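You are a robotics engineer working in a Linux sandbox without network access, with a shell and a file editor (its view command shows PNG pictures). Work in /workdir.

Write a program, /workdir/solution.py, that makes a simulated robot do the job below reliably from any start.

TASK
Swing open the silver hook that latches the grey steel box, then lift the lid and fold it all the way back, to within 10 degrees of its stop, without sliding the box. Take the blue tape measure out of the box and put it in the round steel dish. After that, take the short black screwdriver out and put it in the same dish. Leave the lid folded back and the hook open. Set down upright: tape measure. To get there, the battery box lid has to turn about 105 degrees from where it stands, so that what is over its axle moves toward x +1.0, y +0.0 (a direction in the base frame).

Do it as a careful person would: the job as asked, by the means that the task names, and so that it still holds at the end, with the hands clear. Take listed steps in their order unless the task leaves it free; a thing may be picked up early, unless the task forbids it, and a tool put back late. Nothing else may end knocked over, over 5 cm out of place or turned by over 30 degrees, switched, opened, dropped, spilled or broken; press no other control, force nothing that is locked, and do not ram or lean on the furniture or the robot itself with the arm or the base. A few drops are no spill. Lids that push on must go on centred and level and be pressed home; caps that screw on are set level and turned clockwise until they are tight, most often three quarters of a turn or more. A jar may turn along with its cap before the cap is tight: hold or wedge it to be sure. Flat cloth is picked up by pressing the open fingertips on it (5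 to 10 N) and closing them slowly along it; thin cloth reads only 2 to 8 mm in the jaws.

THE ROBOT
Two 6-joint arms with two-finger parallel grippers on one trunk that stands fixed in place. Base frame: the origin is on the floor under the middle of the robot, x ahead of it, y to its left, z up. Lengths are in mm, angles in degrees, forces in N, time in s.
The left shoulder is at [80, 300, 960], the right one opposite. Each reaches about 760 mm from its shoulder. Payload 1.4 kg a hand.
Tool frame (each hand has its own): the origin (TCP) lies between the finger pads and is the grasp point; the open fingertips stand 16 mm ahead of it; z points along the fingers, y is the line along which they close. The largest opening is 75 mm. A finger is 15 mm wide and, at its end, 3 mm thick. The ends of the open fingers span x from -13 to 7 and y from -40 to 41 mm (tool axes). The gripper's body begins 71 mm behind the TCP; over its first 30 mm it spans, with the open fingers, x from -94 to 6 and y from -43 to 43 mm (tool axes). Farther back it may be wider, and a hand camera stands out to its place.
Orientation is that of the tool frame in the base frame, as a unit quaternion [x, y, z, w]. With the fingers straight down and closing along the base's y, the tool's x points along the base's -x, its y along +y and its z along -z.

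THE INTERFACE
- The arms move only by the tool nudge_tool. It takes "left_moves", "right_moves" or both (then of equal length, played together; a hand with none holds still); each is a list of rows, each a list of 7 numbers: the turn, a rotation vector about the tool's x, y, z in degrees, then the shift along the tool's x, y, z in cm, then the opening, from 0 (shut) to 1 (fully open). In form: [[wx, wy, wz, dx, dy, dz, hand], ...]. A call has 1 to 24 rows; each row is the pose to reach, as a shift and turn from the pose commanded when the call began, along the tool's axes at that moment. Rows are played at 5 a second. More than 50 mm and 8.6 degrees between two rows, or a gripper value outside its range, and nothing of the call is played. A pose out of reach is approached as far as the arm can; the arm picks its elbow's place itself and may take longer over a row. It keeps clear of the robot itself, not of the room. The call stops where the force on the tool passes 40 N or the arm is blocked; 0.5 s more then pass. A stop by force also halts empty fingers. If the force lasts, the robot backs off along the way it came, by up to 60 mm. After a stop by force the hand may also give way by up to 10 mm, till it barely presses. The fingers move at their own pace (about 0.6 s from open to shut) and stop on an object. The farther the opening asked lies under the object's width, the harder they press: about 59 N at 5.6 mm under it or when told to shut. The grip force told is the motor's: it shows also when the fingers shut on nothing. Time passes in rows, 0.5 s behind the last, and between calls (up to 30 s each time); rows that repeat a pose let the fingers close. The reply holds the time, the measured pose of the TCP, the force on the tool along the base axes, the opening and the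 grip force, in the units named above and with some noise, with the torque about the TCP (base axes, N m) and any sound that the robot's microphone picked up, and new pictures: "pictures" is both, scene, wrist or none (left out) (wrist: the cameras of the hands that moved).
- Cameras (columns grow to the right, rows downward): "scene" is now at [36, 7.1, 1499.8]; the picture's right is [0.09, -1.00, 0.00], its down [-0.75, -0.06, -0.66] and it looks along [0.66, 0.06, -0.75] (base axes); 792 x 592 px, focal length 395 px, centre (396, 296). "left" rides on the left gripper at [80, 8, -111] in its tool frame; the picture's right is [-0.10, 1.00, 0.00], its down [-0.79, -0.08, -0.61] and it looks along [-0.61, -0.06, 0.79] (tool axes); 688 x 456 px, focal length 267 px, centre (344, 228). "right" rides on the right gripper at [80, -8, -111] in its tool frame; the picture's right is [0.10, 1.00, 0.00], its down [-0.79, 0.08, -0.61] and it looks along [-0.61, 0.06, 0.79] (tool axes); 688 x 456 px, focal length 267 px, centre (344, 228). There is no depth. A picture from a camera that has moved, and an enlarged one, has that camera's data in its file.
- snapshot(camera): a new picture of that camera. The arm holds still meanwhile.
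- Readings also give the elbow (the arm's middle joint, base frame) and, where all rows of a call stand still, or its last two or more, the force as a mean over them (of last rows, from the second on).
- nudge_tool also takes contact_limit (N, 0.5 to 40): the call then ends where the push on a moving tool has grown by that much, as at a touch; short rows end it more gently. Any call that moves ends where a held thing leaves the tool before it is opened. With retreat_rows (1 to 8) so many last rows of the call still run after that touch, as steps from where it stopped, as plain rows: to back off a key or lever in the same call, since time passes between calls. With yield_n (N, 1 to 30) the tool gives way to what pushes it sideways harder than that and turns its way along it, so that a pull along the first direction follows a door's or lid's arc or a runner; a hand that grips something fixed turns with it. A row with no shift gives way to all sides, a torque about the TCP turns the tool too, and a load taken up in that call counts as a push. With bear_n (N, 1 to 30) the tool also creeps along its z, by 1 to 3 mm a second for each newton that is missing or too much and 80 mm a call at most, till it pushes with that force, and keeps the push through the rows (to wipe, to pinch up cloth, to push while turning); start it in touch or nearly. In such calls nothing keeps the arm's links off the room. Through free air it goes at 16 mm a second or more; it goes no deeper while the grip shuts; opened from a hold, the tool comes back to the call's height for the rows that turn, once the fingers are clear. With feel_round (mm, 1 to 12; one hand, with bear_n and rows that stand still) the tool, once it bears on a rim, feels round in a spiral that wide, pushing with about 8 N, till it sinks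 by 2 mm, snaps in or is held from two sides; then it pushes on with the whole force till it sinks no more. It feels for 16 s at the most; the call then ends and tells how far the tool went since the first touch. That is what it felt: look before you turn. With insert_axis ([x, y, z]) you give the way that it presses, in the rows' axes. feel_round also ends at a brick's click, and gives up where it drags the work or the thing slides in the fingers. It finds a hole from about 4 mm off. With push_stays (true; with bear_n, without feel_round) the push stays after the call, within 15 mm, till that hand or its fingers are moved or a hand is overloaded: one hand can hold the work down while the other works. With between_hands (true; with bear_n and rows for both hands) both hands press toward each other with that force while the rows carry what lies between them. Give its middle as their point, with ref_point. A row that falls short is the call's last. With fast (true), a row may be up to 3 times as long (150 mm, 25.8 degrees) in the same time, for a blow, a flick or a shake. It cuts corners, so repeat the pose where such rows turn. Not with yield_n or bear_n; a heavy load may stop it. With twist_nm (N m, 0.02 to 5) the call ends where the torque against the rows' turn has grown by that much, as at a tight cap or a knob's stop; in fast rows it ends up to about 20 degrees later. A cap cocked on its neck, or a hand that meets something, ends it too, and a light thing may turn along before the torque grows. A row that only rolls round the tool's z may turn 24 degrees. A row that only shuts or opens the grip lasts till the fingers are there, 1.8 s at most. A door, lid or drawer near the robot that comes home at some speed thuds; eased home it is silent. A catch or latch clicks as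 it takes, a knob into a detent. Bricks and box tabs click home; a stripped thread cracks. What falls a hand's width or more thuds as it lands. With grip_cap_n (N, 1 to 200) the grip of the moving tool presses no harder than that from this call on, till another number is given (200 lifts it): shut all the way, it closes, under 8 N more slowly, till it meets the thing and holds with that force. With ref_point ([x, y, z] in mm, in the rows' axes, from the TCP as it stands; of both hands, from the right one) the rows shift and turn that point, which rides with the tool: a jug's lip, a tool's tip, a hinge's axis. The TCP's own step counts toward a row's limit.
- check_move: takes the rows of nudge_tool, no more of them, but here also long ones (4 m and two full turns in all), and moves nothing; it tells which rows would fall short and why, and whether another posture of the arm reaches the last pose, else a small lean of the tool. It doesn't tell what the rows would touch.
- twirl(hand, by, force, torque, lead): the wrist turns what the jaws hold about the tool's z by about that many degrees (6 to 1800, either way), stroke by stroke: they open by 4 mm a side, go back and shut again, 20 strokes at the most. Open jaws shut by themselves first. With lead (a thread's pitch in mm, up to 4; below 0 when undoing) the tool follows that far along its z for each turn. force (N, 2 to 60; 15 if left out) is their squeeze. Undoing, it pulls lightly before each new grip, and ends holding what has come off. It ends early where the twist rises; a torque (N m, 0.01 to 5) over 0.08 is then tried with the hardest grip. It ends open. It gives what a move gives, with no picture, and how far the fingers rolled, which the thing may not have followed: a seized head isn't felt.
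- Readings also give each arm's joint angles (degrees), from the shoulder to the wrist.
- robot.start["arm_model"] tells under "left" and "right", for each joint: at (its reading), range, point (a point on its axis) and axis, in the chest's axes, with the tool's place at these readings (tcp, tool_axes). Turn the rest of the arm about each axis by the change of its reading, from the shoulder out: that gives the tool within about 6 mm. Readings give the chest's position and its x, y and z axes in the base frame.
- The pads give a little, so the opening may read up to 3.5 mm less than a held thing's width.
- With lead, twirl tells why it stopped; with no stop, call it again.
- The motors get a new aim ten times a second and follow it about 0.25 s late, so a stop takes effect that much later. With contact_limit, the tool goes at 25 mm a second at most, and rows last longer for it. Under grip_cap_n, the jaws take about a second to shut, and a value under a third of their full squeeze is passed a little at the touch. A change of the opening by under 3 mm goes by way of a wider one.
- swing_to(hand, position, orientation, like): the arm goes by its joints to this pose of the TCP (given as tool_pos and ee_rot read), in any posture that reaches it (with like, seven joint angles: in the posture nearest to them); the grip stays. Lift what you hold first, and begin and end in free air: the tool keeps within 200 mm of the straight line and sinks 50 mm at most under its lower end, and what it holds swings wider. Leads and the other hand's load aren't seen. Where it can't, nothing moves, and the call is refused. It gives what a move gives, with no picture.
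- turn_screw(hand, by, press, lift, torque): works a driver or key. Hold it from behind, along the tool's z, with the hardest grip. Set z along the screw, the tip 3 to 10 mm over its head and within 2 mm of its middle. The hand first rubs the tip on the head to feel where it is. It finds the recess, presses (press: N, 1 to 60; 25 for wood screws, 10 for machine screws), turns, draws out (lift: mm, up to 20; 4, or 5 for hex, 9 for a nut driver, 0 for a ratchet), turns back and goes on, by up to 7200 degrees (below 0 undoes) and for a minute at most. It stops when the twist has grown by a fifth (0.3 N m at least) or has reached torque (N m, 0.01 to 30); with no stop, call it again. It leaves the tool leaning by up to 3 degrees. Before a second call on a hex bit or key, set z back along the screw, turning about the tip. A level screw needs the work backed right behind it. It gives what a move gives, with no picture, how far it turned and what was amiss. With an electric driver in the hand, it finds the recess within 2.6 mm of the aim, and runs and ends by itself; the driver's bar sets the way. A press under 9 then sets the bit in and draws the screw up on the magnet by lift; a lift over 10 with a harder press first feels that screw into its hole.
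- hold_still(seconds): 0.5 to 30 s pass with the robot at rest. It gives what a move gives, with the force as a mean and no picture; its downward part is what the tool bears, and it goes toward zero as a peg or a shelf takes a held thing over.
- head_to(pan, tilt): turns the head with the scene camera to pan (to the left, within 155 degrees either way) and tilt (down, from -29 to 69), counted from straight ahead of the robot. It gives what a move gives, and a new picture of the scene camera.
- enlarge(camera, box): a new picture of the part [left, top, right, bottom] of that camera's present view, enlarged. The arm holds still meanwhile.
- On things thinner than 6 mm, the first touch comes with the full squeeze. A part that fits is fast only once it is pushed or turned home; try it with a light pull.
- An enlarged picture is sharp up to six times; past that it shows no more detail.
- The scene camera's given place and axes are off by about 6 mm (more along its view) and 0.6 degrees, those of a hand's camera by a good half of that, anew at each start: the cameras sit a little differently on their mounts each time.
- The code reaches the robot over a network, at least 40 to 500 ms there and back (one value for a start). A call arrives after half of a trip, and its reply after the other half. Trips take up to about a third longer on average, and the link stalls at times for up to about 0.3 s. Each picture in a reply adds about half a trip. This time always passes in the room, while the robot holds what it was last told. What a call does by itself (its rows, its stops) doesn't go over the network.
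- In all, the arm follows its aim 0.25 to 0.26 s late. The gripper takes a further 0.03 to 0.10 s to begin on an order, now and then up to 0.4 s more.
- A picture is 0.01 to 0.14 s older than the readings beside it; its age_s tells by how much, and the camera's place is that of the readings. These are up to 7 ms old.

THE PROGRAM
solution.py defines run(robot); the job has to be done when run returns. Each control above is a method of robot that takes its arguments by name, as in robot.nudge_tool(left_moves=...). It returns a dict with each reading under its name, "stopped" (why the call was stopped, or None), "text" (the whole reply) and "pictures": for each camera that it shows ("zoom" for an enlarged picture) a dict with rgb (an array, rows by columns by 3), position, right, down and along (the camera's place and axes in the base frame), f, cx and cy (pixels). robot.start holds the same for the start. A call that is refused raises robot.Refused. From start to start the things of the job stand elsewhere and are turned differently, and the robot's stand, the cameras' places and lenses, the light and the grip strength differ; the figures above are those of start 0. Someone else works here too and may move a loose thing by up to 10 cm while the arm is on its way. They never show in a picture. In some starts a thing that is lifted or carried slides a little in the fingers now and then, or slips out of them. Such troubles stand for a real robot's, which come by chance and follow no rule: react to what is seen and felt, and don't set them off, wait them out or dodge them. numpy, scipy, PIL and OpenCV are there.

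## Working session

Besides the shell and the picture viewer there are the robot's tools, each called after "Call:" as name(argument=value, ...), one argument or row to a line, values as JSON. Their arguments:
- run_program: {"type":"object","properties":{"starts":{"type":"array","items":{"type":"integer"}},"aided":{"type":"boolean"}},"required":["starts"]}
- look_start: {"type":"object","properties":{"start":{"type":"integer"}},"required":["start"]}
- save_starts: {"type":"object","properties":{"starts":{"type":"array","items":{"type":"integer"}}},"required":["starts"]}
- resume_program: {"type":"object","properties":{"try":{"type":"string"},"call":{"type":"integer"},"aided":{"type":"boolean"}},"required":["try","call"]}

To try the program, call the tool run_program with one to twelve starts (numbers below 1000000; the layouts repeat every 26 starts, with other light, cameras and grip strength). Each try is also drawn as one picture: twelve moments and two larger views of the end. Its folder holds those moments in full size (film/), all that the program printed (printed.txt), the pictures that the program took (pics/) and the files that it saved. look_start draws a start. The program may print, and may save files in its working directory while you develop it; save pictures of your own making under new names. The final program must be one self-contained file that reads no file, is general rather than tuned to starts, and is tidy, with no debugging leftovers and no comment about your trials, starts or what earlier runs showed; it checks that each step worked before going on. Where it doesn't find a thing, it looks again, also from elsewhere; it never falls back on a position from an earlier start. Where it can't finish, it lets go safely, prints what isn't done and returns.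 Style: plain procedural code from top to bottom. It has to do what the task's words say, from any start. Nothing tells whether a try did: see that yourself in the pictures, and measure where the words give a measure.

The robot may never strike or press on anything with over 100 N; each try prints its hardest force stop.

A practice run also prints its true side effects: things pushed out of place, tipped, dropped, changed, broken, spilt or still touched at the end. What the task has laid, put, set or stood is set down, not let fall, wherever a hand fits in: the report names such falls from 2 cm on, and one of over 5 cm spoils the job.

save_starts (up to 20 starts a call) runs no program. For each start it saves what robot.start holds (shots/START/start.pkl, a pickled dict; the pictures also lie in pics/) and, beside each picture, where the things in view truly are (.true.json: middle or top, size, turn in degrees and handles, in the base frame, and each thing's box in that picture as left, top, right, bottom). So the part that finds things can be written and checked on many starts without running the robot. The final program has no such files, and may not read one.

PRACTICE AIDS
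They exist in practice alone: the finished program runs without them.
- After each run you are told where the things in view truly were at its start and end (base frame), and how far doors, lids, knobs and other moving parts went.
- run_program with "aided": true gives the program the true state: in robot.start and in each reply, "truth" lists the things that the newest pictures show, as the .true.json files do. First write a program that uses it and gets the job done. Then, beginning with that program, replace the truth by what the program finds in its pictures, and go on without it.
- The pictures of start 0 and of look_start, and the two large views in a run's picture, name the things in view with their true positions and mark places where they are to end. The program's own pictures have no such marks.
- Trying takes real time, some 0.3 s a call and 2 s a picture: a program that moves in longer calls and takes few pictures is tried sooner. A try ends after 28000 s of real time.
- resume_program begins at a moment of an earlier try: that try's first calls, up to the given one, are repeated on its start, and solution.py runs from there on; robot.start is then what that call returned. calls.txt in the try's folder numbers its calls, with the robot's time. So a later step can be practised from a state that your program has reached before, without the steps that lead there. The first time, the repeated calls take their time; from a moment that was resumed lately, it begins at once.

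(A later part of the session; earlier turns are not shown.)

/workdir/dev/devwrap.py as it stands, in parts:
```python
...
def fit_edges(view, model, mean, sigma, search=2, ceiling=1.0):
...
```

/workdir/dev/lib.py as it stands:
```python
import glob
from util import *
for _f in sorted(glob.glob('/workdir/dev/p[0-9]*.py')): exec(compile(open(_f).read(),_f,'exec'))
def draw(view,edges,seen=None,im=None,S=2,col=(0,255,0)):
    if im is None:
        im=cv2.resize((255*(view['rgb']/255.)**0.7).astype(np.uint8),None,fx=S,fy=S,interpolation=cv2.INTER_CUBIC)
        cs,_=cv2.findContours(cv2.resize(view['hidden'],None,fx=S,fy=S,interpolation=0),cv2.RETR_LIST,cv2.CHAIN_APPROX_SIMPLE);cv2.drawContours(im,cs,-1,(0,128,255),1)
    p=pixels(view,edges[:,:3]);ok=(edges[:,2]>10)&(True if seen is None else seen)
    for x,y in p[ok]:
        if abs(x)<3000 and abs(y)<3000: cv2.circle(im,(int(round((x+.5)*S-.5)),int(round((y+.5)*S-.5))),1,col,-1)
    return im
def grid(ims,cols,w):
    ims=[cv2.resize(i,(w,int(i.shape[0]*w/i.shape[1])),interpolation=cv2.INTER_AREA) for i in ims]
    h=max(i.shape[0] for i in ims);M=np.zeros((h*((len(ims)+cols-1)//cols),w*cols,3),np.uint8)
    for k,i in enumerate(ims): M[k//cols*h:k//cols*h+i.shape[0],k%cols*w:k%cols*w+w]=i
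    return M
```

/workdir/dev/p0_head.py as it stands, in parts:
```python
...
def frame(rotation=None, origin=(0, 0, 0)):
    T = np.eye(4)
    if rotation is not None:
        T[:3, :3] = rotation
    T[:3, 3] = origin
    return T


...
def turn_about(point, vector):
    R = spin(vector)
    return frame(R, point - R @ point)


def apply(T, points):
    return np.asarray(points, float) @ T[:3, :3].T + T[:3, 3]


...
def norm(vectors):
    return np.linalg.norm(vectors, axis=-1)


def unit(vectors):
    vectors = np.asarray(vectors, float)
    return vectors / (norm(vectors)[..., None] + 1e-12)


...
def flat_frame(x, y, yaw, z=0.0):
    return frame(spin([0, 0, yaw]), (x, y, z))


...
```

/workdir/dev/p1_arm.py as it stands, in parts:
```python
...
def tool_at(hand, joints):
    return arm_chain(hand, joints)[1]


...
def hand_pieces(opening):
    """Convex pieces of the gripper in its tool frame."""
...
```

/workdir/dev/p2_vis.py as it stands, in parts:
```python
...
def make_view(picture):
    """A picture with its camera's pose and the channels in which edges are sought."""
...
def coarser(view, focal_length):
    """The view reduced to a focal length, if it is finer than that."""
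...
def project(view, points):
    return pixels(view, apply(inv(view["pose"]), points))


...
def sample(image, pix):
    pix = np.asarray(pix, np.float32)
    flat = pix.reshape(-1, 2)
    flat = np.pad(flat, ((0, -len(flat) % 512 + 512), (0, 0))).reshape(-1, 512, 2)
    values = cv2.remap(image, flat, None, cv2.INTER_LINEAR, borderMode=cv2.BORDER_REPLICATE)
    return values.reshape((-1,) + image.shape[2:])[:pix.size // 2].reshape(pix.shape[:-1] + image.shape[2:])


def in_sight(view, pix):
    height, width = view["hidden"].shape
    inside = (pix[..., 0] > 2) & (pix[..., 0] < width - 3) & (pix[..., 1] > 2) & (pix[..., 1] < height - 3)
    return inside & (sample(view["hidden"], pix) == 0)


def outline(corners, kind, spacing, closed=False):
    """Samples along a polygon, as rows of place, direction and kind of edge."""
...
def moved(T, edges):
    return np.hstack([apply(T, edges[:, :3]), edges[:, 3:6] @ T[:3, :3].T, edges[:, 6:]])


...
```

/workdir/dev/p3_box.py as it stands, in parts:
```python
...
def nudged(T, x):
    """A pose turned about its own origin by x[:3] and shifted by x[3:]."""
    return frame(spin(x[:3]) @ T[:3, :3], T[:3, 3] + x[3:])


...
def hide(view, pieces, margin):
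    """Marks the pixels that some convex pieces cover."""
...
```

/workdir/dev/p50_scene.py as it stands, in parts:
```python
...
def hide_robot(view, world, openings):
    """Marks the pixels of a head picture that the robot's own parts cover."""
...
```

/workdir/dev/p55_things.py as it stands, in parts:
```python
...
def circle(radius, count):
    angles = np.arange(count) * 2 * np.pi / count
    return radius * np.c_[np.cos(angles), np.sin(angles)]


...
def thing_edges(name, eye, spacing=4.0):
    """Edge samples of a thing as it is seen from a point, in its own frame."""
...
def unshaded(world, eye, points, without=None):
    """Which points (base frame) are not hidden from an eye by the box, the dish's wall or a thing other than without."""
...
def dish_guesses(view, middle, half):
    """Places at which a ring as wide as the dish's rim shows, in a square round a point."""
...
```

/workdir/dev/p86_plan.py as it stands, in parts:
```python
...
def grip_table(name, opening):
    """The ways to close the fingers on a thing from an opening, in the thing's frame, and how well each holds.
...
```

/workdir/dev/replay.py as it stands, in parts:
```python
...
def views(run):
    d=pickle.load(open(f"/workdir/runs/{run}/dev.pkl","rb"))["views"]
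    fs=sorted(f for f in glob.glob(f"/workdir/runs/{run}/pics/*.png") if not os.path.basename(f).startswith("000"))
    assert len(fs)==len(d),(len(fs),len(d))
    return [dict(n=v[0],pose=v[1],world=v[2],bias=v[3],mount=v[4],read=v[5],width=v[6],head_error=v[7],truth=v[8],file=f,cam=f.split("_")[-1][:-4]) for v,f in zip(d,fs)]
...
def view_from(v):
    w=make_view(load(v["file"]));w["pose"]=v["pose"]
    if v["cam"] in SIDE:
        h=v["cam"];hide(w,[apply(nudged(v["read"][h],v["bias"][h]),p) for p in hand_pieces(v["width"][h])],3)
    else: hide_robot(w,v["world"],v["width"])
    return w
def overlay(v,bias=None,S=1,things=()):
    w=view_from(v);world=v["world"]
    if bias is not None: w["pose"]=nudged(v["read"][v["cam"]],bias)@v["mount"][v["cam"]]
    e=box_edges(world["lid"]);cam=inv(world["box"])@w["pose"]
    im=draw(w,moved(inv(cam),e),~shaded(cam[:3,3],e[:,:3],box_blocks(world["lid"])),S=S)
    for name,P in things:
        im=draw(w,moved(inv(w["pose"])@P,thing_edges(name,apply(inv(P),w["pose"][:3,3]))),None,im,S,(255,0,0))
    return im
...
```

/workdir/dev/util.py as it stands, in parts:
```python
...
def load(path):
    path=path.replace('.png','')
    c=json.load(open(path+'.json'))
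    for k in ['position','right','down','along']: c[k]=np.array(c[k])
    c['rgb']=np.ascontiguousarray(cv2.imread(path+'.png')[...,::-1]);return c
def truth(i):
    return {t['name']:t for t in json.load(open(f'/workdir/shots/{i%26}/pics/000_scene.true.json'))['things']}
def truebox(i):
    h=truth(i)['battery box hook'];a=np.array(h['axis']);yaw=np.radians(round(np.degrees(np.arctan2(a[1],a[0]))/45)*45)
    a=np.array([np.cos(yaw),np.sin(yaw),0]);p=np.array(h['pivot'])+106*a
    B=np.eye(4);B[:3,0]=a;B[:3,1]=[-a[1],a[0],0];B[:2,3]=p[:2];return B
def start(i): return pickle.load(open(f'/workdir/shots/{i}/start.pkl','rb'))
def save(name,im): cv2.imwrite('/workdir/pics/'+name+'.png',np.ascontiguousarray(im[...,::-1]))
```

```bash
cd /workdir/runs; grep -n "" 013_start47/log.txt | sed -n '263,312p' | cut -c1-190 | sed 's/  */ /g'; cat 014_start47/solution.py | head -30
```

```text
263:[117 280s] free_path 2 cpu 0.0
264:[118 283s] travel<take_hold r at [-107.5 -265.9 841.5] lag [ 3. -1.7 9.7] F [-7.9 1.2 0.6] w 58.1 0.5 
265:[119 284s] settle<take_hold r at [-114.4 -264.1 827. ] lag [-1.4 -1.3 1.4] F [-8. 1.9 0.5] w 58.1 0.0 
266:[120 285s] settle<take_hold r at [-110.9 -263.8 828.1] lag [-1.5 -2.8 -4.2] F [ 1.4 -0.4 -0.8] w 58.1 0.0 
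267:[121 285s] TRUTH {'tape': '[-102, -274, 760, -44] tilt 1'}
268:[121 285s] hand_view cpu 0.0
269:[121 285s] fit locate_hand [ 3.9 -2.8 -1.7 -13.3 0.4 7.8] share 0.99 n 101 se [0.2 0.2 0.1 0.4 0.4 0.4]
270:[121 285s] fit_thing ('tape', array([-103.3, -273.8, 759.7, -44.3]), 0.77) cpu 0.1
271:[121 285s] fit_thing ('tape', array([-104.8, -273.3, 760. , -44.4]), 0.75) cpu 0.1
272:[121 285s] see_again ('tape measure', array([-103.3, -273.8, 760. , -44.3])) cpu 0.2
273:[122 288s] glide<take_hold r at [-110.3 -268.5 806.1] lag [-1.1 1.6 4.5] F [-9.9 5.1 2. ] w 58.1 0.0 
274:[123 289s] settle<take_hold r at [-107.1 -272. 793.6] lag [-1.9 1.3 3.5] F [-2.1 0.9 1.5] w 58.1 0.1 
275:[124 290s] set_fingers<take_hold r at [-106.6 -272.6 794. ] lag [-1.4 0.6 3.9] F [-6.1 2. 1.6] w 31.9 55.5 
276:[124 290s] take_hold (True, 'tape measure') cpu 2.5
277:[125 292s] glide<lift r at [-114.5 -268.8 796. ] lag [ -3.8 1.3 -17.4] F [ 3.8 -0.4 -3.3] w 31.9 55.0 
278:[126 293s] glide<lift r at [-137.4 -258.2 853.4] lag [-11.4 2.8 -32.9] F [ 4.9 -0.9 -5.6] w 31.4 54.9 
279:[126 293s] lift (True, 'tape measure') cpu 0.0
280:[126 293s] best_set_down {'score': -16.8, 'option': [0.0, -10.0], 'rest': False} [ -21.6 -341.7 774. -15.2]
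281:[126 293s] free_path 3 cpu 0.1
282:[127 296s] travel<set_down r at [ -64.9 -326.4 860.2] lag [-13.5 7.2 -42.3] F [13.6 -6.2 -4.2] w 31.4 55.1 
283:[128 296s] TRUTH {'tape': '[-41, -334, 817, -12] tilt 15'}
284:[128 296s] hand_view cpu 0.0
285:[128 296s] fit locate_hand [ 7. -9.6 -0.5 -6.3 5.6 46. ] share 0.85 n 155 se [0.2 0.2 0.5 2.4 1.4 0.5]
286:[128 296s] fit locate_hand [ 8.6 -11. -0.5 -10.3 -1. 19.6] share 0.53 n 137 se [0.8 0.5 0.7 2.6 6.1 4.2]
287:[128 296s] fit locate_hand [ 6.8 -9.5 -0.4 -6.1 5.1 47. ] share 0.87 n 156 se [0.1 0.2 0.5 2.5 1.4 0.5]
288:[128 296s] fit locate_hand [ 8.4 -10.6 -1.4 -7.6 10.3 38.3] share 0.79 n 130 se [0.3 0.3 0.6 2.7 1.6 1.2]
289:[128 296s] fit locate_dish [734.4 -64. 6.4 -10.7 -0.4 -6.1 5.1 50.7] share 0.50 n 54 se [2. 2.3 0.5 0.4 0. 0. 0. 1. ]
290:[128 296s] fit locate_dish [798.1 66. 6.7 -9.4 -0.4 -6.1 5.1 46.5] share 0.39 n 80 se [1.9 1.5 0.4 0.4 0. 0. 0. 1.1]
291:[128 296s] fit locate_dish [757.5 141.1 6.8 -9.7 -0.4 -6.1 5.1 46.6] share 0.42 n 65 se [2.8 3. 0.4 0.4 0. 0. 0. 1.3]
292:[128 296s] fit locate_dish [ 915.8 -104.6 6.8 -9.2 -0.4 -6.1 5.1 46.3] share 0.40 n 75 se [3.2 1.4 0.5 0.3 0. 0. 0. 1.3]
293:[128 296s] locate_dish (False, array([ -30. , -372.6, 0. ])) cpu 0.7
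294:[129 299s] TRUTH {'tape': '[-49, -330, 800, -11] tilt 13'}
295:[129 299s] face cpu 0.1
296:[129 299s] find_dish [ -31.5 -371.3 0. ] cpu 0.3
297:[130 301s] face cpu 0.1
298:[131 301s] head_view cpu 0.1
299:[131 301s] find_dish [ -28.8 -372.6 0. ] cpu 0.3
300:[131 301s] free_path 2 cpu 0.0
301:[132 304s] travel<set_down r at [ -22.3 -345.2 887.3] lag [13.3 -7.6 37.6] F [ 3.7 -3.2 2.7] w 31.5 54.6 
302:[133 304s] TRUTH {'tape': '[-39, -342, 774, -14] tilt 2', 'stee': '[-41, -373, 760, -7] tilt 0'}
303:[133 304s] hand_view cpu 0.1
304:[133 304s] fit locate_hand [ 1.5 -7. -0.1 -9.8 9.4 42.9] share 0.21 n 111 se [0.5 0.5 0.8 2.6 3.3 3.2]
305:[133 304s] fit locate_hand [ 1.5 -8. -0.3 -8.2 8.9 42.9] share 0.19 n 109 se [0.5 0.7 0.8 2.7 3.3 3.3]
306:[133 304s] fit locate_hand [ 1.4 -7.6 -0.2 -9.2 9.1 42.9] share 0.21 n 111 se [0.5 0.5 0.7 2.5 3.3 3.2]
307:[133 304s] fit locate_hand [ 1.3 -1.5 1.2 -13.6 11.3 39.4] share 0.52 n 112 se [0.5 0.4 0.7 2.1 3.3 3.2]
308:[133 304s] fit locate_hand [ 1.4 -1.3 1. -14.3 10.8 38.3] share 0.51 n 110 se [0.8 0.5 0.8 2.7 5.2 5. ]
309:[133 304s] fit locate_hand [ 1.1 -1.4 0.1 -16.7 12.5 38.8] share 0.44 n 108 se [0.9 0.5 0.9 3.1 5.2 5. ]
310:[133 304s] fit locate_hand [ 1.4 -1.3 1. -14.3 10.8 38.3] share 0.51 n 110 se [0.8 0.5 0.8 2.7 5.2 5. ]
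311:[133 304s] fit locate_hand [ 1.4 -1.3 1.1 -14.2 10.8 38.2] share 0.51 n 110 se [0.8 0.5 0.8 2.7 5.2 5. ]
312:[133 304s] fit locate_dish [737.8 -52.5 4.1 -13.7 -0.4 -6.1 5.1 40.4] share 0.31 n 48 se [2. 5.3 0.7 0.6 0.1 0.1 0.1 1.2]
import numpy as np
def run(robot):
    def show(r):
        t=[x for x in r.get("truth") or [] if x["name"]=="tape measure"]
        print(r.get("time"),r.get("right_tool_pos"),r.get("right_joint angles"),r.get("right_grip_width"),[(x["centre"],x["tilt"]) for x in t],[(k,np.round(p["position"]).tolist()) for k,p in (r.get("pictures") or {}).items()])
    show(robot.start)
    for k in range(3):
        show(robot.snapshot(camera="right"))
    show(robot.hold_still(seconds=1))
    show(robot.snapshot(camera="right"))
```

```bash
cd /workdir/dev; python - <<'E'
from replay import *
ims=[]
for run in ("011_start1","012_start32","013_start29","013_start39","013_start43","013_start47"):
    k=0
    for v in views(run):
        if v["cam"] in SIDE and 25<v["width"][v["cam"]]<37:
            k+=1
            if k in (1,3) or (run=="013_start47" and k<6):
                im=(255*(load(v["file"])["rgb"]/255.)**0.6).astype(np.uint8)[:330,170:520].copy()
                cv2.putText(im,run[4:]+" "+v["file"][-13:-4][-9:],(3,15),0,0.5,(255,0,0),1);ims.append(im)
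save("t",grid(ims,5,330));print(len(ims))
E
```

```text
Traceback (most recent call last):
  File "<stdin>", line 5, in <module>
  File "/workdir/dev/replay.py", line 4, in views
    d=pickle.load(open(f"/workdir/runs/{run}/dev.pkl","rb"))["views"]
                  ~~~~^^^^^^^^^^^^^^^^^^^^^^^^^^^^^^^^^^^^^
FileNotFoundError: [Errno 2] No such file or directory: '/workdir/runs/011_start1/dev.pkl'
```

View /workdir/pics/t.png

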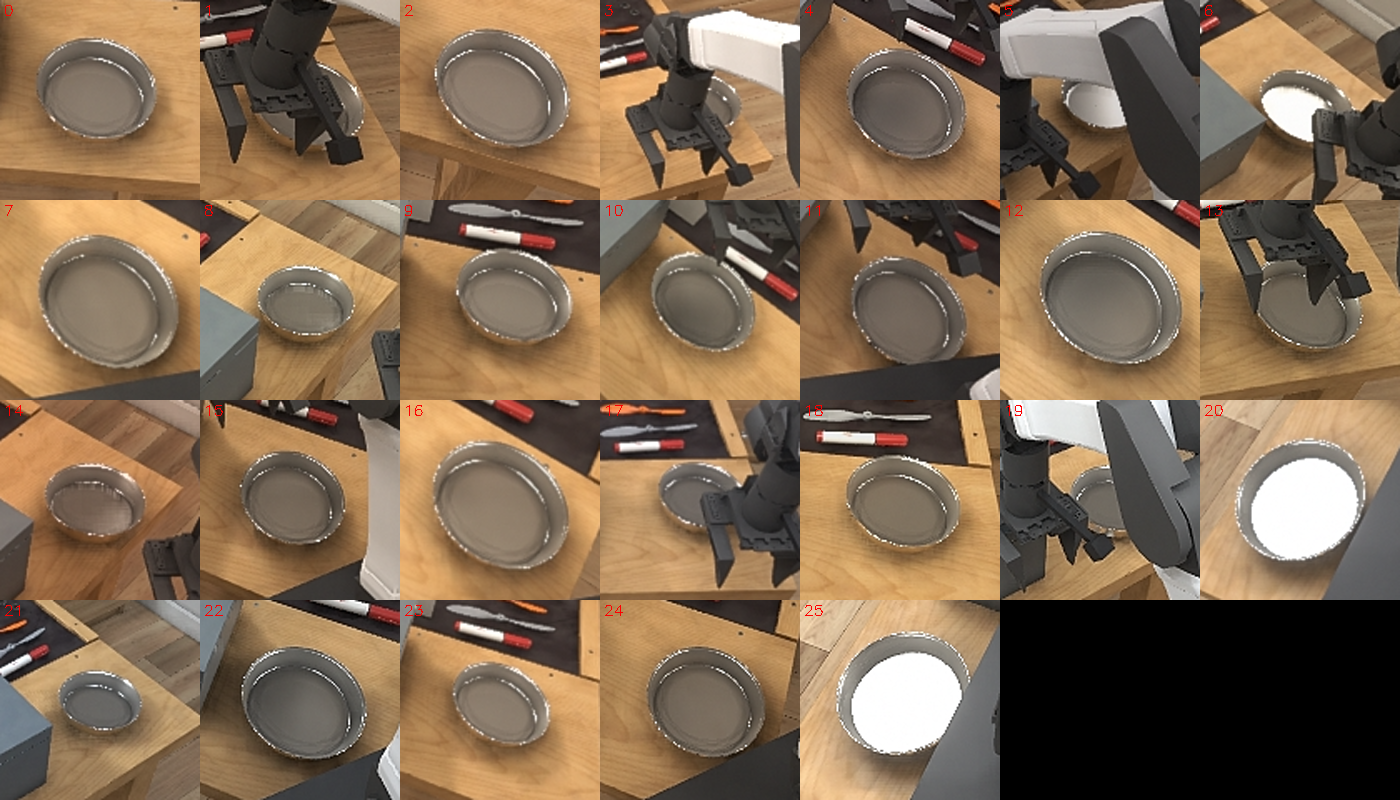

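```bash
cd /workdir/dev; python - <<'E'
from replay import *
ims=[]
for run in ("012_start32","013_start29","013_start39","013_start43","013_start47"):
    k=0
    for v in views(run):
        if v["cam"] in SIDE and 25<v["width"][v["cam"]]<37:
            k+=1
            if k in (1,3,5) and run!="013_start47" or (run=="013_start47" and k in (1,3,4)):
                im=(255*(load(v["file"])["rgb"]/255.)**0.6).astype(np.uint8)[:330,170:520].copy()
                cv2.putText(im,run[4:]+" "+os.path.basename(v["file"])[:-4],(3,15),0,0.5,(255,0,0),1);ims.append(im)
save("held",grid(ims,5,330));print(len(ims))
E
```

```text
14
```

View /workdir/pics/held.png

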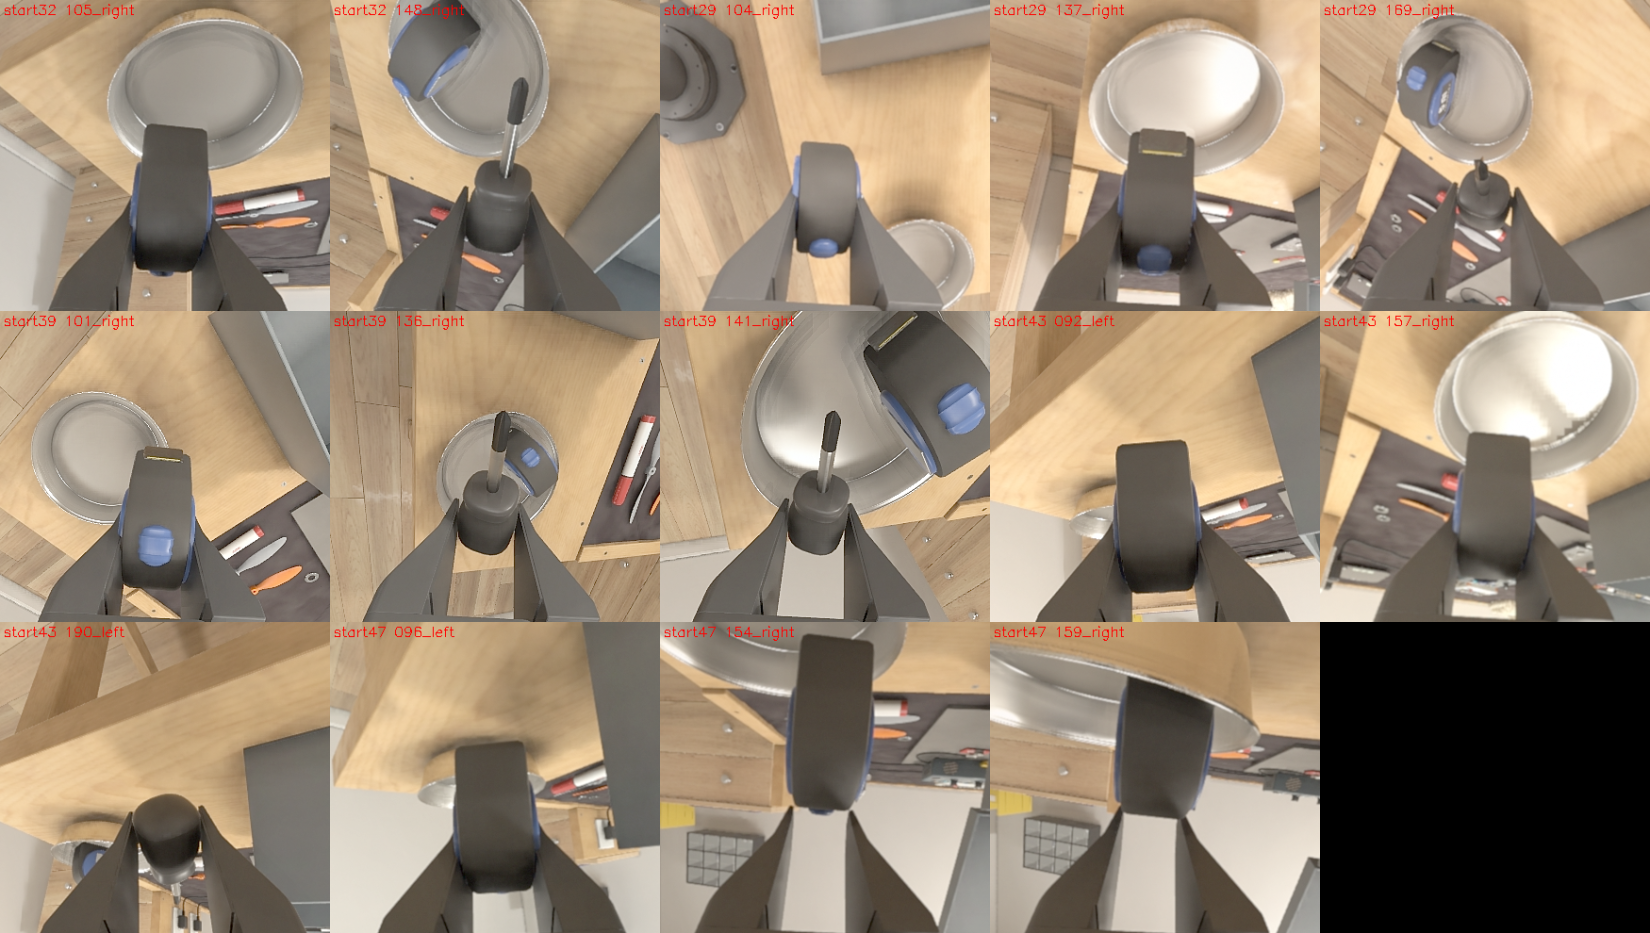

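```bash
cd /workdir/dev; cat > t_dish.py <<'E'
from replay import *
import sys
def cases():
    out=[]
    for i in range(26):
        c=truth(i)['steel parts dish']['centre'];w=make_view(load(f'/workdir/shots/{i}/pics/000_scene.png'))
        st=start(i);world={"box":truebox(i),"lid":0,"hook":0,"dish":None,"things":{},"joints":{h:np.delete(np.array(st[h+"_joint angles"]),2) for h in SIDE}}
        hide_robot(w,world,{h:75 for h in SIDE})
        out.append((f"s{i}",w,world,np.array(c[:2])))
    for run in sorted(os.listdir("/workdir/runs")):
        if not os.path.exists(f"/workdir/runs/{run}/dev.pkl") or run<"012": continue
        i=int(run.split("start")[1])
        try: V=views(run)
        except Exception: continue
        for v in V:
            if v["cam"] in SIDE or v["world"]["box"] is None or (i==47 and v["n"]>131): continue
            c=apply(v["world"]["box"]@inv(truebox(i)),truth(i)['steel parts dish']['centre'])
            out.append((run[4:]+"/"+os.path.basename(v["file"])[:-4],view_from(v),dict(v["world"],dish=None),c[:2]))
    return out
if __name__=="__main__":
  C=cases();print(len(C))
  R=[]
  for name,w,world,c in C:
    eye=w["pose"][:3,3]
    point=apply(world["box"],(0,-300,DISH_RIM))
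    for g in dish_guesses(w,point,400):
        row=[norm(g-c)<20]
        for kinds in ((STEP,LINE),(STEP,STEP)):
            edges=np.vstack([outline(np.insert(circle(radius, 60), 2, height, axis=1), kind, 10, True) for radius, height, kind in ((DISH_RADIUS - 0.5, DISH_RIM - 1, kinds[0]), (62, DISH_FLOOR, kinds[1]))])
            def model(place, with_visibility):
                placed = moved(frame(None, place), edges)
                return moved(inv(w["pose"]), placed), with_visibility and unshaded(dict(world, dish=place[:2]), eye, placed[:, :3])
            x,share,n,_=fit_edges(coarser(w, norm(eye - (*g, TABLE))), model, (*g, 0), (4, 4, 2))
            row+=[share,n,norm(x[:2]-c)]
        # colour: inside against outside
        pi=project(w,np.c_[g+np.vstack([circle(r,40) for r in (30,50,65)]),np.full(120,DISH_RIM)]);po=project(w,np.c_[g+np.vstack([circle(r,40) for r in (85,95)]),np.full(80,DISH_RIM)])
        a,b=sample(w["warm"],pi)[in_sight(w,pi)],sample(w["warm"],po)[in_sight(w,po)]
        row+=[np.median(b)-np.median(a) if len(a) and len(b) else np.nan, np.percentile(a,75)-np.percentile(a,25) if len(a) else np.nan]
        R.append((name,row))
  pickle.dump(R,open("dish.pkl","wb"))
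E
time python t_dish.py; python - <<'E'
import pickle,numpy as np
np.set_printoptions(precision=2,suppress=True,linewidth=160)
R=pickle.load(open('/workdir/dev/dish.pkl','rb'))
A=np.array([r for n,r in R],float);N=np.array([n for n,r in R])
ok=(A[:,0]==1)&(A[:,2]>35);bad=(A[:,0]==0)&(A[:,2]>35)
print(ok.sum(),bad.sum())
for k,l in ((1,"line"),(4,"step"),(7,"warm"),(8,"iqr"),(3,"err"),(6,"err")):
    print(l,np.nanpercentile(A[ok,k],[0,5,25,50,95,100]),np.nanpercentile(A[bad,k],[0,50,90,95,99,100]))
m=np.maximum(A[:,1],A[:,4])
print("max",np.percentile(m[ok],[0,5,25,50]))
for i in np.argsort(np.where(ok,m,9))[:6]: print(N[i],A[i])
for i in np.argsort(-np.where(bad,m,0))[:8]: print(N[i],A[i])
E
```

```text
221
182 407
line [0.49 0.57 0.85 0.92 0.98 0.99] [0.09 0.39 0.67 0.7  0.73 0.81]
step [0.81 0.86 0.89 0.92 0.98 1.  ] [0.09 0.45 0.62 0.65 0.71 0.85]
warm [0.34 0.38 0.4  0.42 0.47 0.56] [-0.59  0.01  0.11  0.15  0.26  0.45]
iqr [0.01 0.02 0.02 0.03 0.15 0.17] [0.01 0.05 0.25 0.36 0.5  0.51]
err [ 0.4   0.64  1.58  3.12 11.59 19.03] [ 23.78 304.63 568.76 613.81 658.36 696.65]
err [ 0.36  0.75  1.73  3.73 12.42 15.62] [ 23.16 304.73 568.   612.89 655.64 695.08]
max [0.82 0.88 0.93 0.96]
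s10 [ 1.    0.82 99.    2.49  0.81 99.    2.2   0.42  0.02]
start39/165_zoom [ 1.    0.84 74.    5.8   0.84 74.    5.9   0.45  0.05]
s20 [  1.     0.56 102.     1.01   0.84 103.     1.03   0.38   0.03]
start29/196_scene [ 1.    0.83 72.   10.81  0.85 72.   12.82  0.45  0.12]
start29/132_zoom [ 1.    0.86 86.    9.28  0.86 86.    9.91  0.41  0.04]
s12 [  1.     0.78 104.     9.34   0.87 104.     9.21   0.42   0.03]
start29/127_scene [  0.     0.81  36.   326.76   0.85  34.   327.21   0.01   0.02]
s19 [  0.     0.72  90.   547.28   0.81  90.   548.18   0.16   0.09]
s21 [  0.     0.7   91.   544.35   0.79  91.   541.87   0.13   0.15]
start29/016_scene [  0.     0.75  89.   568.25   0.71  89.   567.68   0.14   0.11]
start29/014_scene [  0.     0.74  89.   569.29   0.66  89.   567.51   0.14   0.13]
start29/015_scene [  0.     0.73  89.   568.79   0.63  89.   568.71   0.15   0.12]
start29/135_scene [  0.     0.73  85.   251.11   0.61  85.   252.21   0.02   0.18]
start29/073_scene [  0.     0.73  84.   253.28   0.66  88.   254.11   0.03   0.2 ]
real	2m51.309s
user	2m47.360s
sys	0m6.557s
```

```bash
cd /workdir/dev; python - <<'E'
from replay import *
rows={}
for run in ("012_start32","013_start29","013_start39","013_start43","013_start47"):
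    L=pickle.load(open(f"/workdir/runs/{run}/dev.pkl","rb"))["log"]
    lines=[l for l in open(f"/workdir/runs/{run}/log.txt") if " lag [" in l]
    assert len(L)==len(lines)
    name=None;names=[]
    for l in open(f"/workdir/runs/{run}/log.txt"):
        if "take_hold (True" in l: name=l.split("'")[1]
        if " lag [" in l: names.append(name)
    for (hand,who,q0,qc,qr),l,nm in zip(L,lines,names):
        if who in ("glide<lift","travel<set_down","travel<take_hold","glide<let_go"):
            lev=(tool_at(hand,qr+0.01*np.eye(6))[:,2,3]-tool_at(hand,qr)[2,3])/np.radians(.01)/1000
            k=nm if who in ("glide<lift","travel<set_down") else "none"
            rows.setdefault(k,[]).append((run[-2:],who,qr-qc,np.sign(qc-q0),-np.degrees(lev/JOINT_STIFFNESS)))
for k,R in rows.items():
    for j in (1,2,3):
        A=np.array([[r[3][j],r[4][j]] for r in R if r[0]!="47"]);b=np.array([r[2][j] for r in R if r[0]!="47"])
        x=np.linalg.lstsq(A,b,rcond=None)[0];print(k,j,len(b),"friction,weight",x,"res",np.std(A@x-b).round(2))
for r in rows[TAPE]:
    if r[0] in("47","43"): print(r[0],r[1],r[2],r[4][1:4])
E
```

```text
None 1 4 friction,weight [-0.88  3.07] res 0.38
None 2 4 friction,weight [-0.57 -1.13] res 0.42
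None 3 4 friction,weight [-2.62 -2.21] res 0.69
none 1 44 friction,weight [-0.73 -0.27] res 0.81
none 2 44 friction,weight [-0.68  2.78] res 1.94
none 3 44 friction,weight [-0.44 -0.85] res 1.24
tape measure 1 20 friction,weight [-0.72  3.05] res 0.29
tape measure 2 20 friction,weight [-0.25  2.71] res 0.45
tape measure 3 20 friction,weight [-0.52  2.24] res 0.59
screwdriver 1 19 friction,weight [-0.48  1.68] res 0.64
screwdriver 2 19 friction,weight [-0.21  0.27] res 0.5
screwdriver 3 19 friction,weight [-0.23  0.74] res 0.47
43 glide<lift [ 0.05  1.44  0.81 -0.73  0.2   0.31] [0.4  0.24 0.49]
43 glide<lift [0.2  1.67 1.16 0.39 0.54 0.61] [0.38 0.23 0.44]
43 travel<set_down [ 0.28  1.13 -0.41  2.24 -0.5  -0.11] [0.42 0.25 0.57]
43 travel<set_down [ 0.18  0.9   0.31  1.83 -0.54  0.17] [0.43 0.26 0.62]
43 glide<lift [-0.13  1.67  0.94  0.01 -0.08 -0.27] [0.3  0.18 0.19]
43 glide<lift [-0.3   1.43  1.33  0.16 -0.47 -0.46] [0.3  0.2  0.17]
43 travel<set_down [0.23 0.1  1.18 0.77 0.77 0.11] [0.38 0.22 0.33]
43 travel<set_down [ 0.01  0.11  0.12  1.64  0.81 -0.27] [0.39 0.22 0.3 ]
47 glide<lift [0.2  1.74 0.3  0.51 0.2  0.22] [0.32 0.22 0.59]
47 glide<lift [0.31 1.93 0.97 0.66 0.85 0.48] [0.31 0.23 0.56]
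47 travel<set_down [-0.04  1.23  0.11  2.43 -1.38 -0.04] [0.43 0.27 0.7 ]
47 travel<set_down [ 0.23 -0.08  1.4   2.13 -0.74  0.09] [0.45 0.27 0.71]
47 glide<lift [ 0.    1.8  -0.21 -0.01 -0.05 -0.09] [0.43 0.26 0.77]
47 glide<lift [-0.14  2.84 -0.06  1.99 -0.27 -0.37] [0.41 0.26 0.7 ]
47 travel<set_down [ 0.09  3.34 -1.44  4.64  0.23  0.23] [0.48 0.29 0.9 ]
47 travel<set_down [-0.06 -1.39 -1.81 -2.2   0.09 -0.35] [0.5  0.32 1.09]
47 travel<set_down [ 0.1   1.97 -0.67 -0.98  1.4  -0.63] [0.41 0.23 0.37]
47 travel<set_down [-0.7  -5.17 -1.56 -7.61 -2.37  0.48] [0.44 0.28 0.85]
47 travel<set_down [-0.45  2.61 -1.01  2.55 -0.15  0.07] [0.4  0.23 0.36]
47 travel<set_down [-0.63 -4.31 -1.3  -4.4  -1.47 -0.18] [0.43 0.27 0.77]
47 travel<set_down [-0.32  1.52  1.    1.51  0.29  0.31] [0.41 0.24 0.48]
47 travel<set_down [-0.62 -4.54 -1.95 -2.33 -1.18 -0.1 ] [0.42 0.27 0.73]
47 travel<set_down [-0.2   0.97  2.07  0.88  0.08  0.28] [0.41 0.24 0.47]
47 travel<set_down [-0.16 -3.   -0.86 -2.34 -1.28  0.57] [0.42 0.27 0.71]
47 travel<set_down [-0.49  2.19 -1.6   2.93 -0.03  0.38] [0.41 0.23 0.41]
47 travel<set_down [-0.48 -6.13 -2.08 -5.44 -1.07  0.27] [0.43 0.28 0.81]
47 travel<set_down [-0.23  0.5  -1.25 -0.73 -0.1  -0.  ] [0.4  0.23 0.42]
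47 travel<set_down [-0.02 -1.71 -0.06 -1.52 -0.91  0.48] [0.42 0.26 0.7 ]
47 travel<set_down [ 0.18  2.21 -0.96  2.97  1.47  0.36] [0.4  0.23 0.38]
47 travel<set_down [-0.27 -3.32 -0.83 -0.65 -1.84  0.26] [0.41 0.24 0.45]
47 travel<set_down [0.2  1.64 0.37 1.34 0.32 0.25] [0.41 0.23 0.4 ]
47 travel<set_down [-0.38 -2.9   0.49 -0.37 -0.82  0.78] [0.42 0.24 0.49]
47 travel<set_down [ 0.19  0.31  2.83 -0.35  0.35 -0.23] [0.41 0.23 0.42]
47 travel<set_down [-0.28 -1.19 -0.63  1.07 -0.82  0.56] [0.42 0.24 0.48]
47 travel<set_down [ 0.27  1.41  0.54  0.81  0.6  -0.01] [0.41 0.23 0.43]
47 travel<set_down [-0.31 -1.67 -0.75  0.23 -1.2   0.85] [0.43 0.24 0.51]
```

```bash
cd /workdir/dev; cat > t_held.py <<'E'
from replay import *
import re
def held_cases(runs):
    out=[]
    for run in runs:
        events=[];plan=None
        for l in open(f"/workdir/runs/{run}/log.txt"):
            if "plan_move {" in l: plan=eval(l[l.index("{"):l.rindex("}")+1])
            if "take_hold (True" in l:
                name=l.split("'")[1];t=grip_table(name,plan["opening"]);row=np.argmin(norm(t["options"]-plan["option"]))
                events.append((int(l[1:l.index(" ")]),name,inv(t["squares"][row])))
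        for v in views(run):
            if v["cam"] in SIDE and 25<v["width"][v["cam"]]<37:
                e=[e for e in events if e[0]<v["n"]][-1]
                out.append((run,v,e[1],e[2]))
    return out
E
python - <<'E'
from t_held import *
C=held_cases(("012_start32","013_start29","013_start39","013_start43","013_start47"))
def fit_held(view,name,held,down):
    eye,to_camera,shape=view["pose"][:3,3],inv(view["pose"]),{}
    view=coarser(view,1.3*norm(eye))
    fits=[]
    for slide in (0,14,28,42):
        point=apply(held,GRIP_POINT[name])
        def pose_of(x): return frame(None,x[3:]+slide*down)@turn_about(point,x[:3])@held
        def model(x,vis):
            pose=pose_of(x)
            if vis: shape["e"]=thing_edges(name,apply(inv(pose),eye),3.0)
            return moved(to_camera@pose,shape["e"]),True
        x,share,n,se=fit_edges(view,model,np.zeros(6),[1.5,7,1.5,4,0.7,4] if name==TAPE else [3,8,3,3,0.7,3])
        fits.append((share,n,np.r_[x[1],(x[3:]+slide*down)[[0,2]]],pose_of(x),se[[1,3,5]]))
    return fits
ims=[]
for run,v,name,held in C[:28]:
    h=v["cam"];w=make_view(load(v["file"]));w["pose"]=v["mount"][h];hide(w,hand_pieces(v["width"][h]),1)
    T=nudged(v["read"][h],v["bias"][h]);down=unit(-T[2,:3]*(1,0,1))
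    F=fit_held(w,name,held,down)
    print(run[-2:],v["file"][-13:-4],name[:4]," | ".join("%.2f %d %s"%(f[0],f[1],f[2].round().astype(int)) for f in F))
    best=max(F,key=lambda f:f[0]*min(f[1],40))
    im=draw(w,moved(inv(w["pose"])@held,thing_edges(name,apply(inv(held),w["pose"][:3,3]),3)),None,S=1,col=(255,0,0))
    im=draw(w,moved(inv(w["pose"])@best[3],thing_edges(name,apply(inv(best[3]),w["pose"][:3,3]),3)),None,im,S=1)
    ims.append(im[:330,230:460])
save("held",grid(ims[::2],7,230))
E
```

```text
Traceback (most recent call last):
  File "<stdin>", line 2, in <module>
  File "/workdir/dev/t_held.py", line 14, in held_cases
    e=[e for e in events if e[0]<v["n"]][-1]
      ~~~~~~~~~~~~~~~~~~~~~~~~~~~~~~~~~~^^^^
IndexError: list index out of range
```

```bash
cd /workdir/dev; python - <<'E'
import re
s=open("t_held.py").read()
s=s.replace('''        events=[];plan=None
''','''        events=[];plan=None
        if "take_hold (True" not in open(f"/workdir/runs/{run}/log.txt").read(): continue
''')
s+='''
def fit_held_test(view,name,held,down):
    eye,to_camera,shape=view["pose"][:3,3],inv(view["pose"]),{}
    view=coarser(view,1.3*norm(eye))
    fits=[]
    for slide in (0,14,28,42):
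        point=apply(held,GRIP_POINT[name])
        def pose_of(x): return frame(None,x[3:]+slide*down)@turn_about(point,x[:3])@held
        def model(x,vis):
            pose=pose_of(x)
            if vis: shape["e"]=thing_edges(name,apply(inv(pose),eye),3.0)
            return moved(to_camera@pose,shape["e"]),True
        x,share,n,se=fit_edges(view,model,np.zeros(6),[1.5,7,1.5,4,0.7,4] if name==TAPE else [3,8,3,3,0.7,3])
        fits.append((share,n,np.r_[x[1],(x[3:]+slide*down)[[0,2]]],pose_of(x),se[[1,3,5]]))
    return fits
if __name__=="__main__":
  C=held_cases(("012_start32","013_start29","013_start39","013_start43","013_start47"))
  ims=[]
  for run,v,name,held in C[:24]:
    h=v["cam"];w=make_view(load(v["file"]));w["pose"]=v["mount"][h];hide(w,hand_pieces(v["width"][h]),1)
    T=nudged(v["read"][h],v["bias"][h]);down=unit(-T[2,:3]*(1,0,1))
    F=fit_held_test(w,name,held,down)
    print(run[-2:],v["file"][-13:-4],name[:4]," | ".join("%.2f %d %s"%(f[0],f[1],f[2].round().astype(int)) for f in F))
    best=max(F,key=lambda f:f[0]*min(f[1],40))
    im=draw(w,moved(inv(w["pose"])@held,thing_edges(name,apply(inv(held),w["pose"][:3,3]),3)),None,S=1,col=(255,0,0))
    im=draw(w,moved(inv(w["pose"])@best[3],thing_edges(name,apply(inv(best[3]),w["pose"][:3,3]),3)),None,im,S=1)
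    ims.append(im[:330,230:460])
  save("held",grid(ims[::2],6,260))
'''
open("t_held.py","w").write(s)
E
python t_held.py
```

```text
29 104_right tape 0.77 44 [0 0 2] | 0.75 48 [ 2 -3  7] | 0.62 65 [-1 -9 25] | 0.51 69 [  5 -16  34]
29 106_right tape 0.77 44 [0 0 2] | 0.79 47 [ 2 -3  6] | 0.64 64 [-1 -9 24] | 0.49 71 [  6 -16  34]
29 137_right tape 0.86 37 [ 5 -1  0] | 0.54 48 [ 0  7 11] | 0.48 52 [-2 10 16] | 0.19 62 [ 1 21 33]
29 139_right tape 0.92 37 [ 4 -1 -1] | 0.67 48 [ 2  7 11] | 0.55 53 [-1 14 19] | 0.40 58 [ 2 18 27]
29 169_right scre 0.80 59 [ 0 -1  0] | 0.90 61 [12  0 12] | 0.65 62 [10 -1 24] | 0.61 62 [18  7 41]
29 171_right scre 0.73 56 [5 1 0] | 0.67 63 [ 8  4 11] | 0.55 62 [21 12 24] | 0.21 67 [ 8 22 39]
39 101_right tape 0.86 42 [-6  0 -1] | 0.69 49 [ 1  3 14] | 0.57 51 [ 2  1 19] | 0.38 61 [ 1  3 40]
39 103_right tape 0.90 41 [ 3 -1 -1] | 0.71 49 [ 1  4 14] | 0.67 52 [ 2  4 23] | 0.49 67 [ 5 12 39]
39 136_right scre 0.92 61 [ 4  0 -1] | 0.70 70 [-3 -6  7] | 0.62 74 [ 0 -2 26] | 0.54 74 [ 0  3 43]
39 139_right scre 0.95 61 [ 4  0 -1] | 0.73 67 [-2 -5  6] | 0.70 66 [20 -5 24] | 0.55 75 [-2  4 43]
39 141_right scre 0.92 62 [ 4  0 -1] | 0.78 64 [13  0  9] | 0.72 68 [18  6 25] | 0.31 74 [ 5 18 42]
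39 144_right scre 0.94 62 [ 4  0 -1] | 0.79 68 [-2 -5  7] | 0.47 73 [ 3 -1 26] | 0.58 71 [10 -3 39]
39 147_right scre 0.92 62 [ 4  0 -1] | 0.77 66 [15 -1 11] | 0.61 69 [15  5 24] | 0.30 73 [ 3  8 36]
43 /092_left tape 0.94 34 [ 9  0 -2] | 0.61 46 [ 0 10  9] | 0.40 52 [-1 13 15] | 0.13 60 [ 0 23 30]
43 /094_left tape 0.88 34 [ 9  0 -2] | 0.66 47 [0 9 7] | 0.56 52 [-1 15 15] | 0.22 58 [ 0 19 29]
43 157_right tape 0.90 42 [ 2  1 -1] | 0.58 52 [ 0 11 15] | 0.60 52 [ 1 11 18] | 0.33 63 [ 1 21 34]
43 159_right tape 0.86 43 [ 1  1 -1] | 0.80 41 [7 0 4] | 0.47 55 [ 1 13 21] | 0.39 62 [ 0 19 33]
43 /190_left scre 0.84 58 [-3  0  0] | 0.46 70 [-10   5   9] | 0.39 70 [ 2 13 25] | 0.20 71 [-1 20 37]
43 /192_left scre 0.91 58 [-3  0  0] | 0.49 68 [-8  4 10] | 0.38 71 [-1 14 24] | 0.23 71 [ 2 23 37]
43 224_right scre 0.63 49 [ 6 -2 -1] | 0.36 53 [13  0 12] | 0.28 64 [-1  3 25] | 0.18 65 [-1  9 41]
43 226_right scre 0.65 49 [ 4 -2 -2] | 0.17 59 [ 5  7 15] | 0.37 60 [21 15 30] | 0.38 61 [15 13 41]
47 /096_left tape 0.89 36 [ 7  3 -1] | 0.61 46 [ 3 11  7] | 0.55 53 [ 0 18 15] | 0.31 65 [ 1 30 25]
47 /098_left tape 0.94 36 [ 7  3 -1] | 0.73 48 [-1 13  7] | 0.58 50 [ 3 15 13] | 0.23 60 [ 0 26 24]
47 154_right tape 0.27 33 [ 3 -1 -1] | 0.33 43 [ 3 15  6] | 0.54 56 [ 4 30 14] | 0.86 66 [ 4 40 23]
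```

View /workdir/pics/held.png

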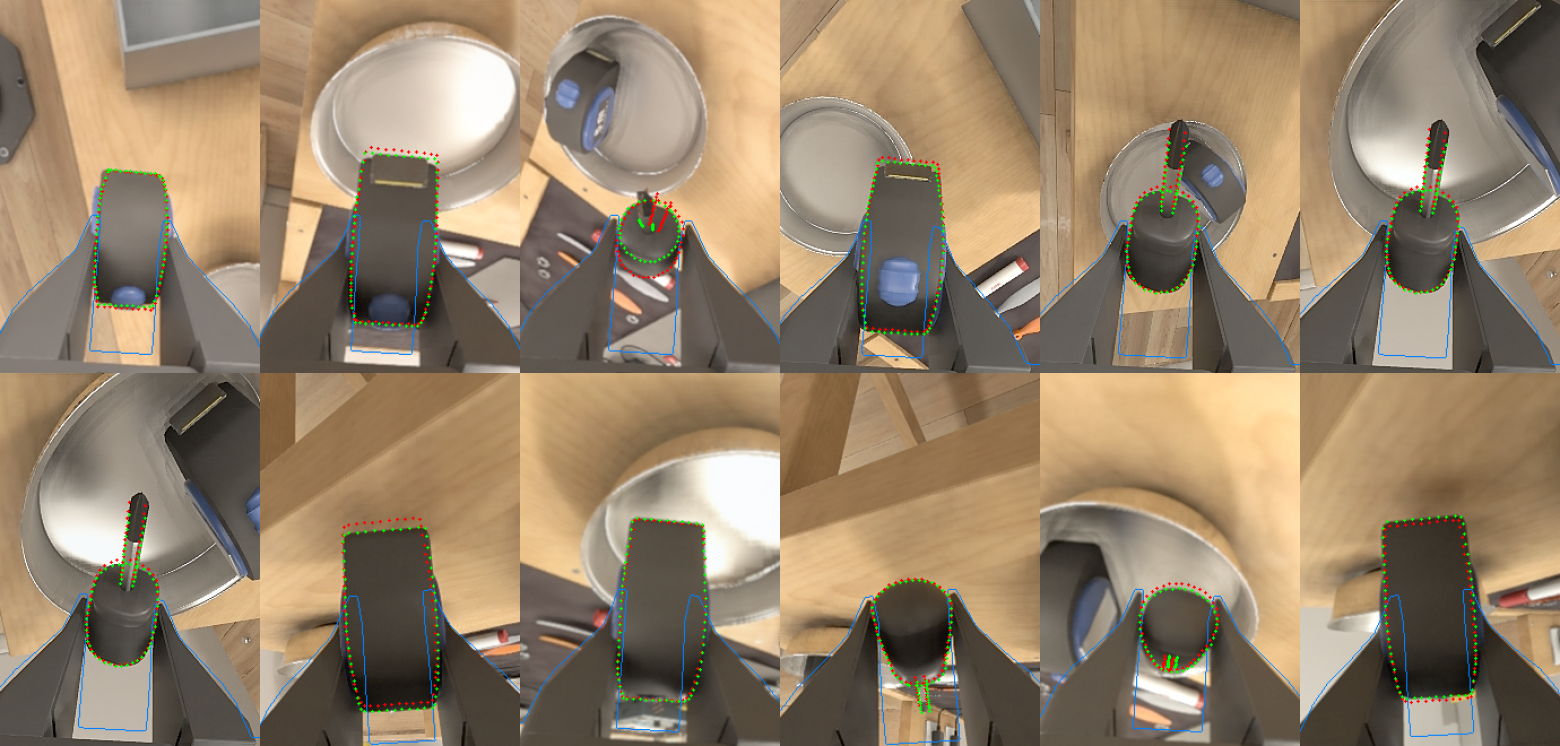

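```bash
cd /workdir/runs; sed -n '210,217p' 013_start47/log.txt | cut -c1-150; cd ../dev; python - <<'E'
from replay import *
V=[v for v in views("013_start47") if v["n"] in (88,98,100)]
save("t",grid([overlay(v,things=[(TAPE,v["world"]["box"]@flat_frame(-101.5,-274,-45,760))]) for v in V],3,550))
E
```

```text
[100 237s]   fit locate_hand [  3.9  -1.   -2.  -13.9  12.8   6.6] share 0.60 n 124 se [0.4 0.4 0.1 1.9 1.9 2.1]
[100 237s]   fit locate_hand [  3.9  -1.   -2.  -13.9  12.8   6.7] share 0.60 n 124 se [0.4 0.4 0.1 1.9 1.9 2.1]
[100 237s]   fit locate_hand [  2.6   0.2  -2.  -12.4  14.3   6.9] share 0.63 n 108 se [0.4 0.4 0.1 1.8 1.9 2.2]
[100 237s]   fit locate_hand [  2.5   0.2  -2.  -14.4  12.3   3.4] share 0.58 n 108 se [0.4 0.4 0.1 2.4 2.5 3.4]
[100 237s]   fit locate_hand [  2.5   0.3  -2.  -12.2  14.6   7.1] share 0.65 n 108 se [0.6 0.6 0.1 2.9 2.9 3.5]
[100 237s]   fit locate_hand [  3.3  -0.5  -2.  -12.5  14.3  -4.2] share 0.66 n 100 se [0.3 0.3 0.1 3.7 3.7 2. ]
[100 237s]   fit locate_hand [  3.6  -0.8  -2.  -12.4  14.3  -4.5] share 0.66 n 105 se [0.2 0.2 0.1 3.7 3.7 2.1]
[100 237s]   fit locate_hand [  3.6  -0.7  -2.  -12.5  14.2  -4.5] share 0.64 n 104 se [0.2 0.3 0.1 3.7 3.7 2.1]
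```

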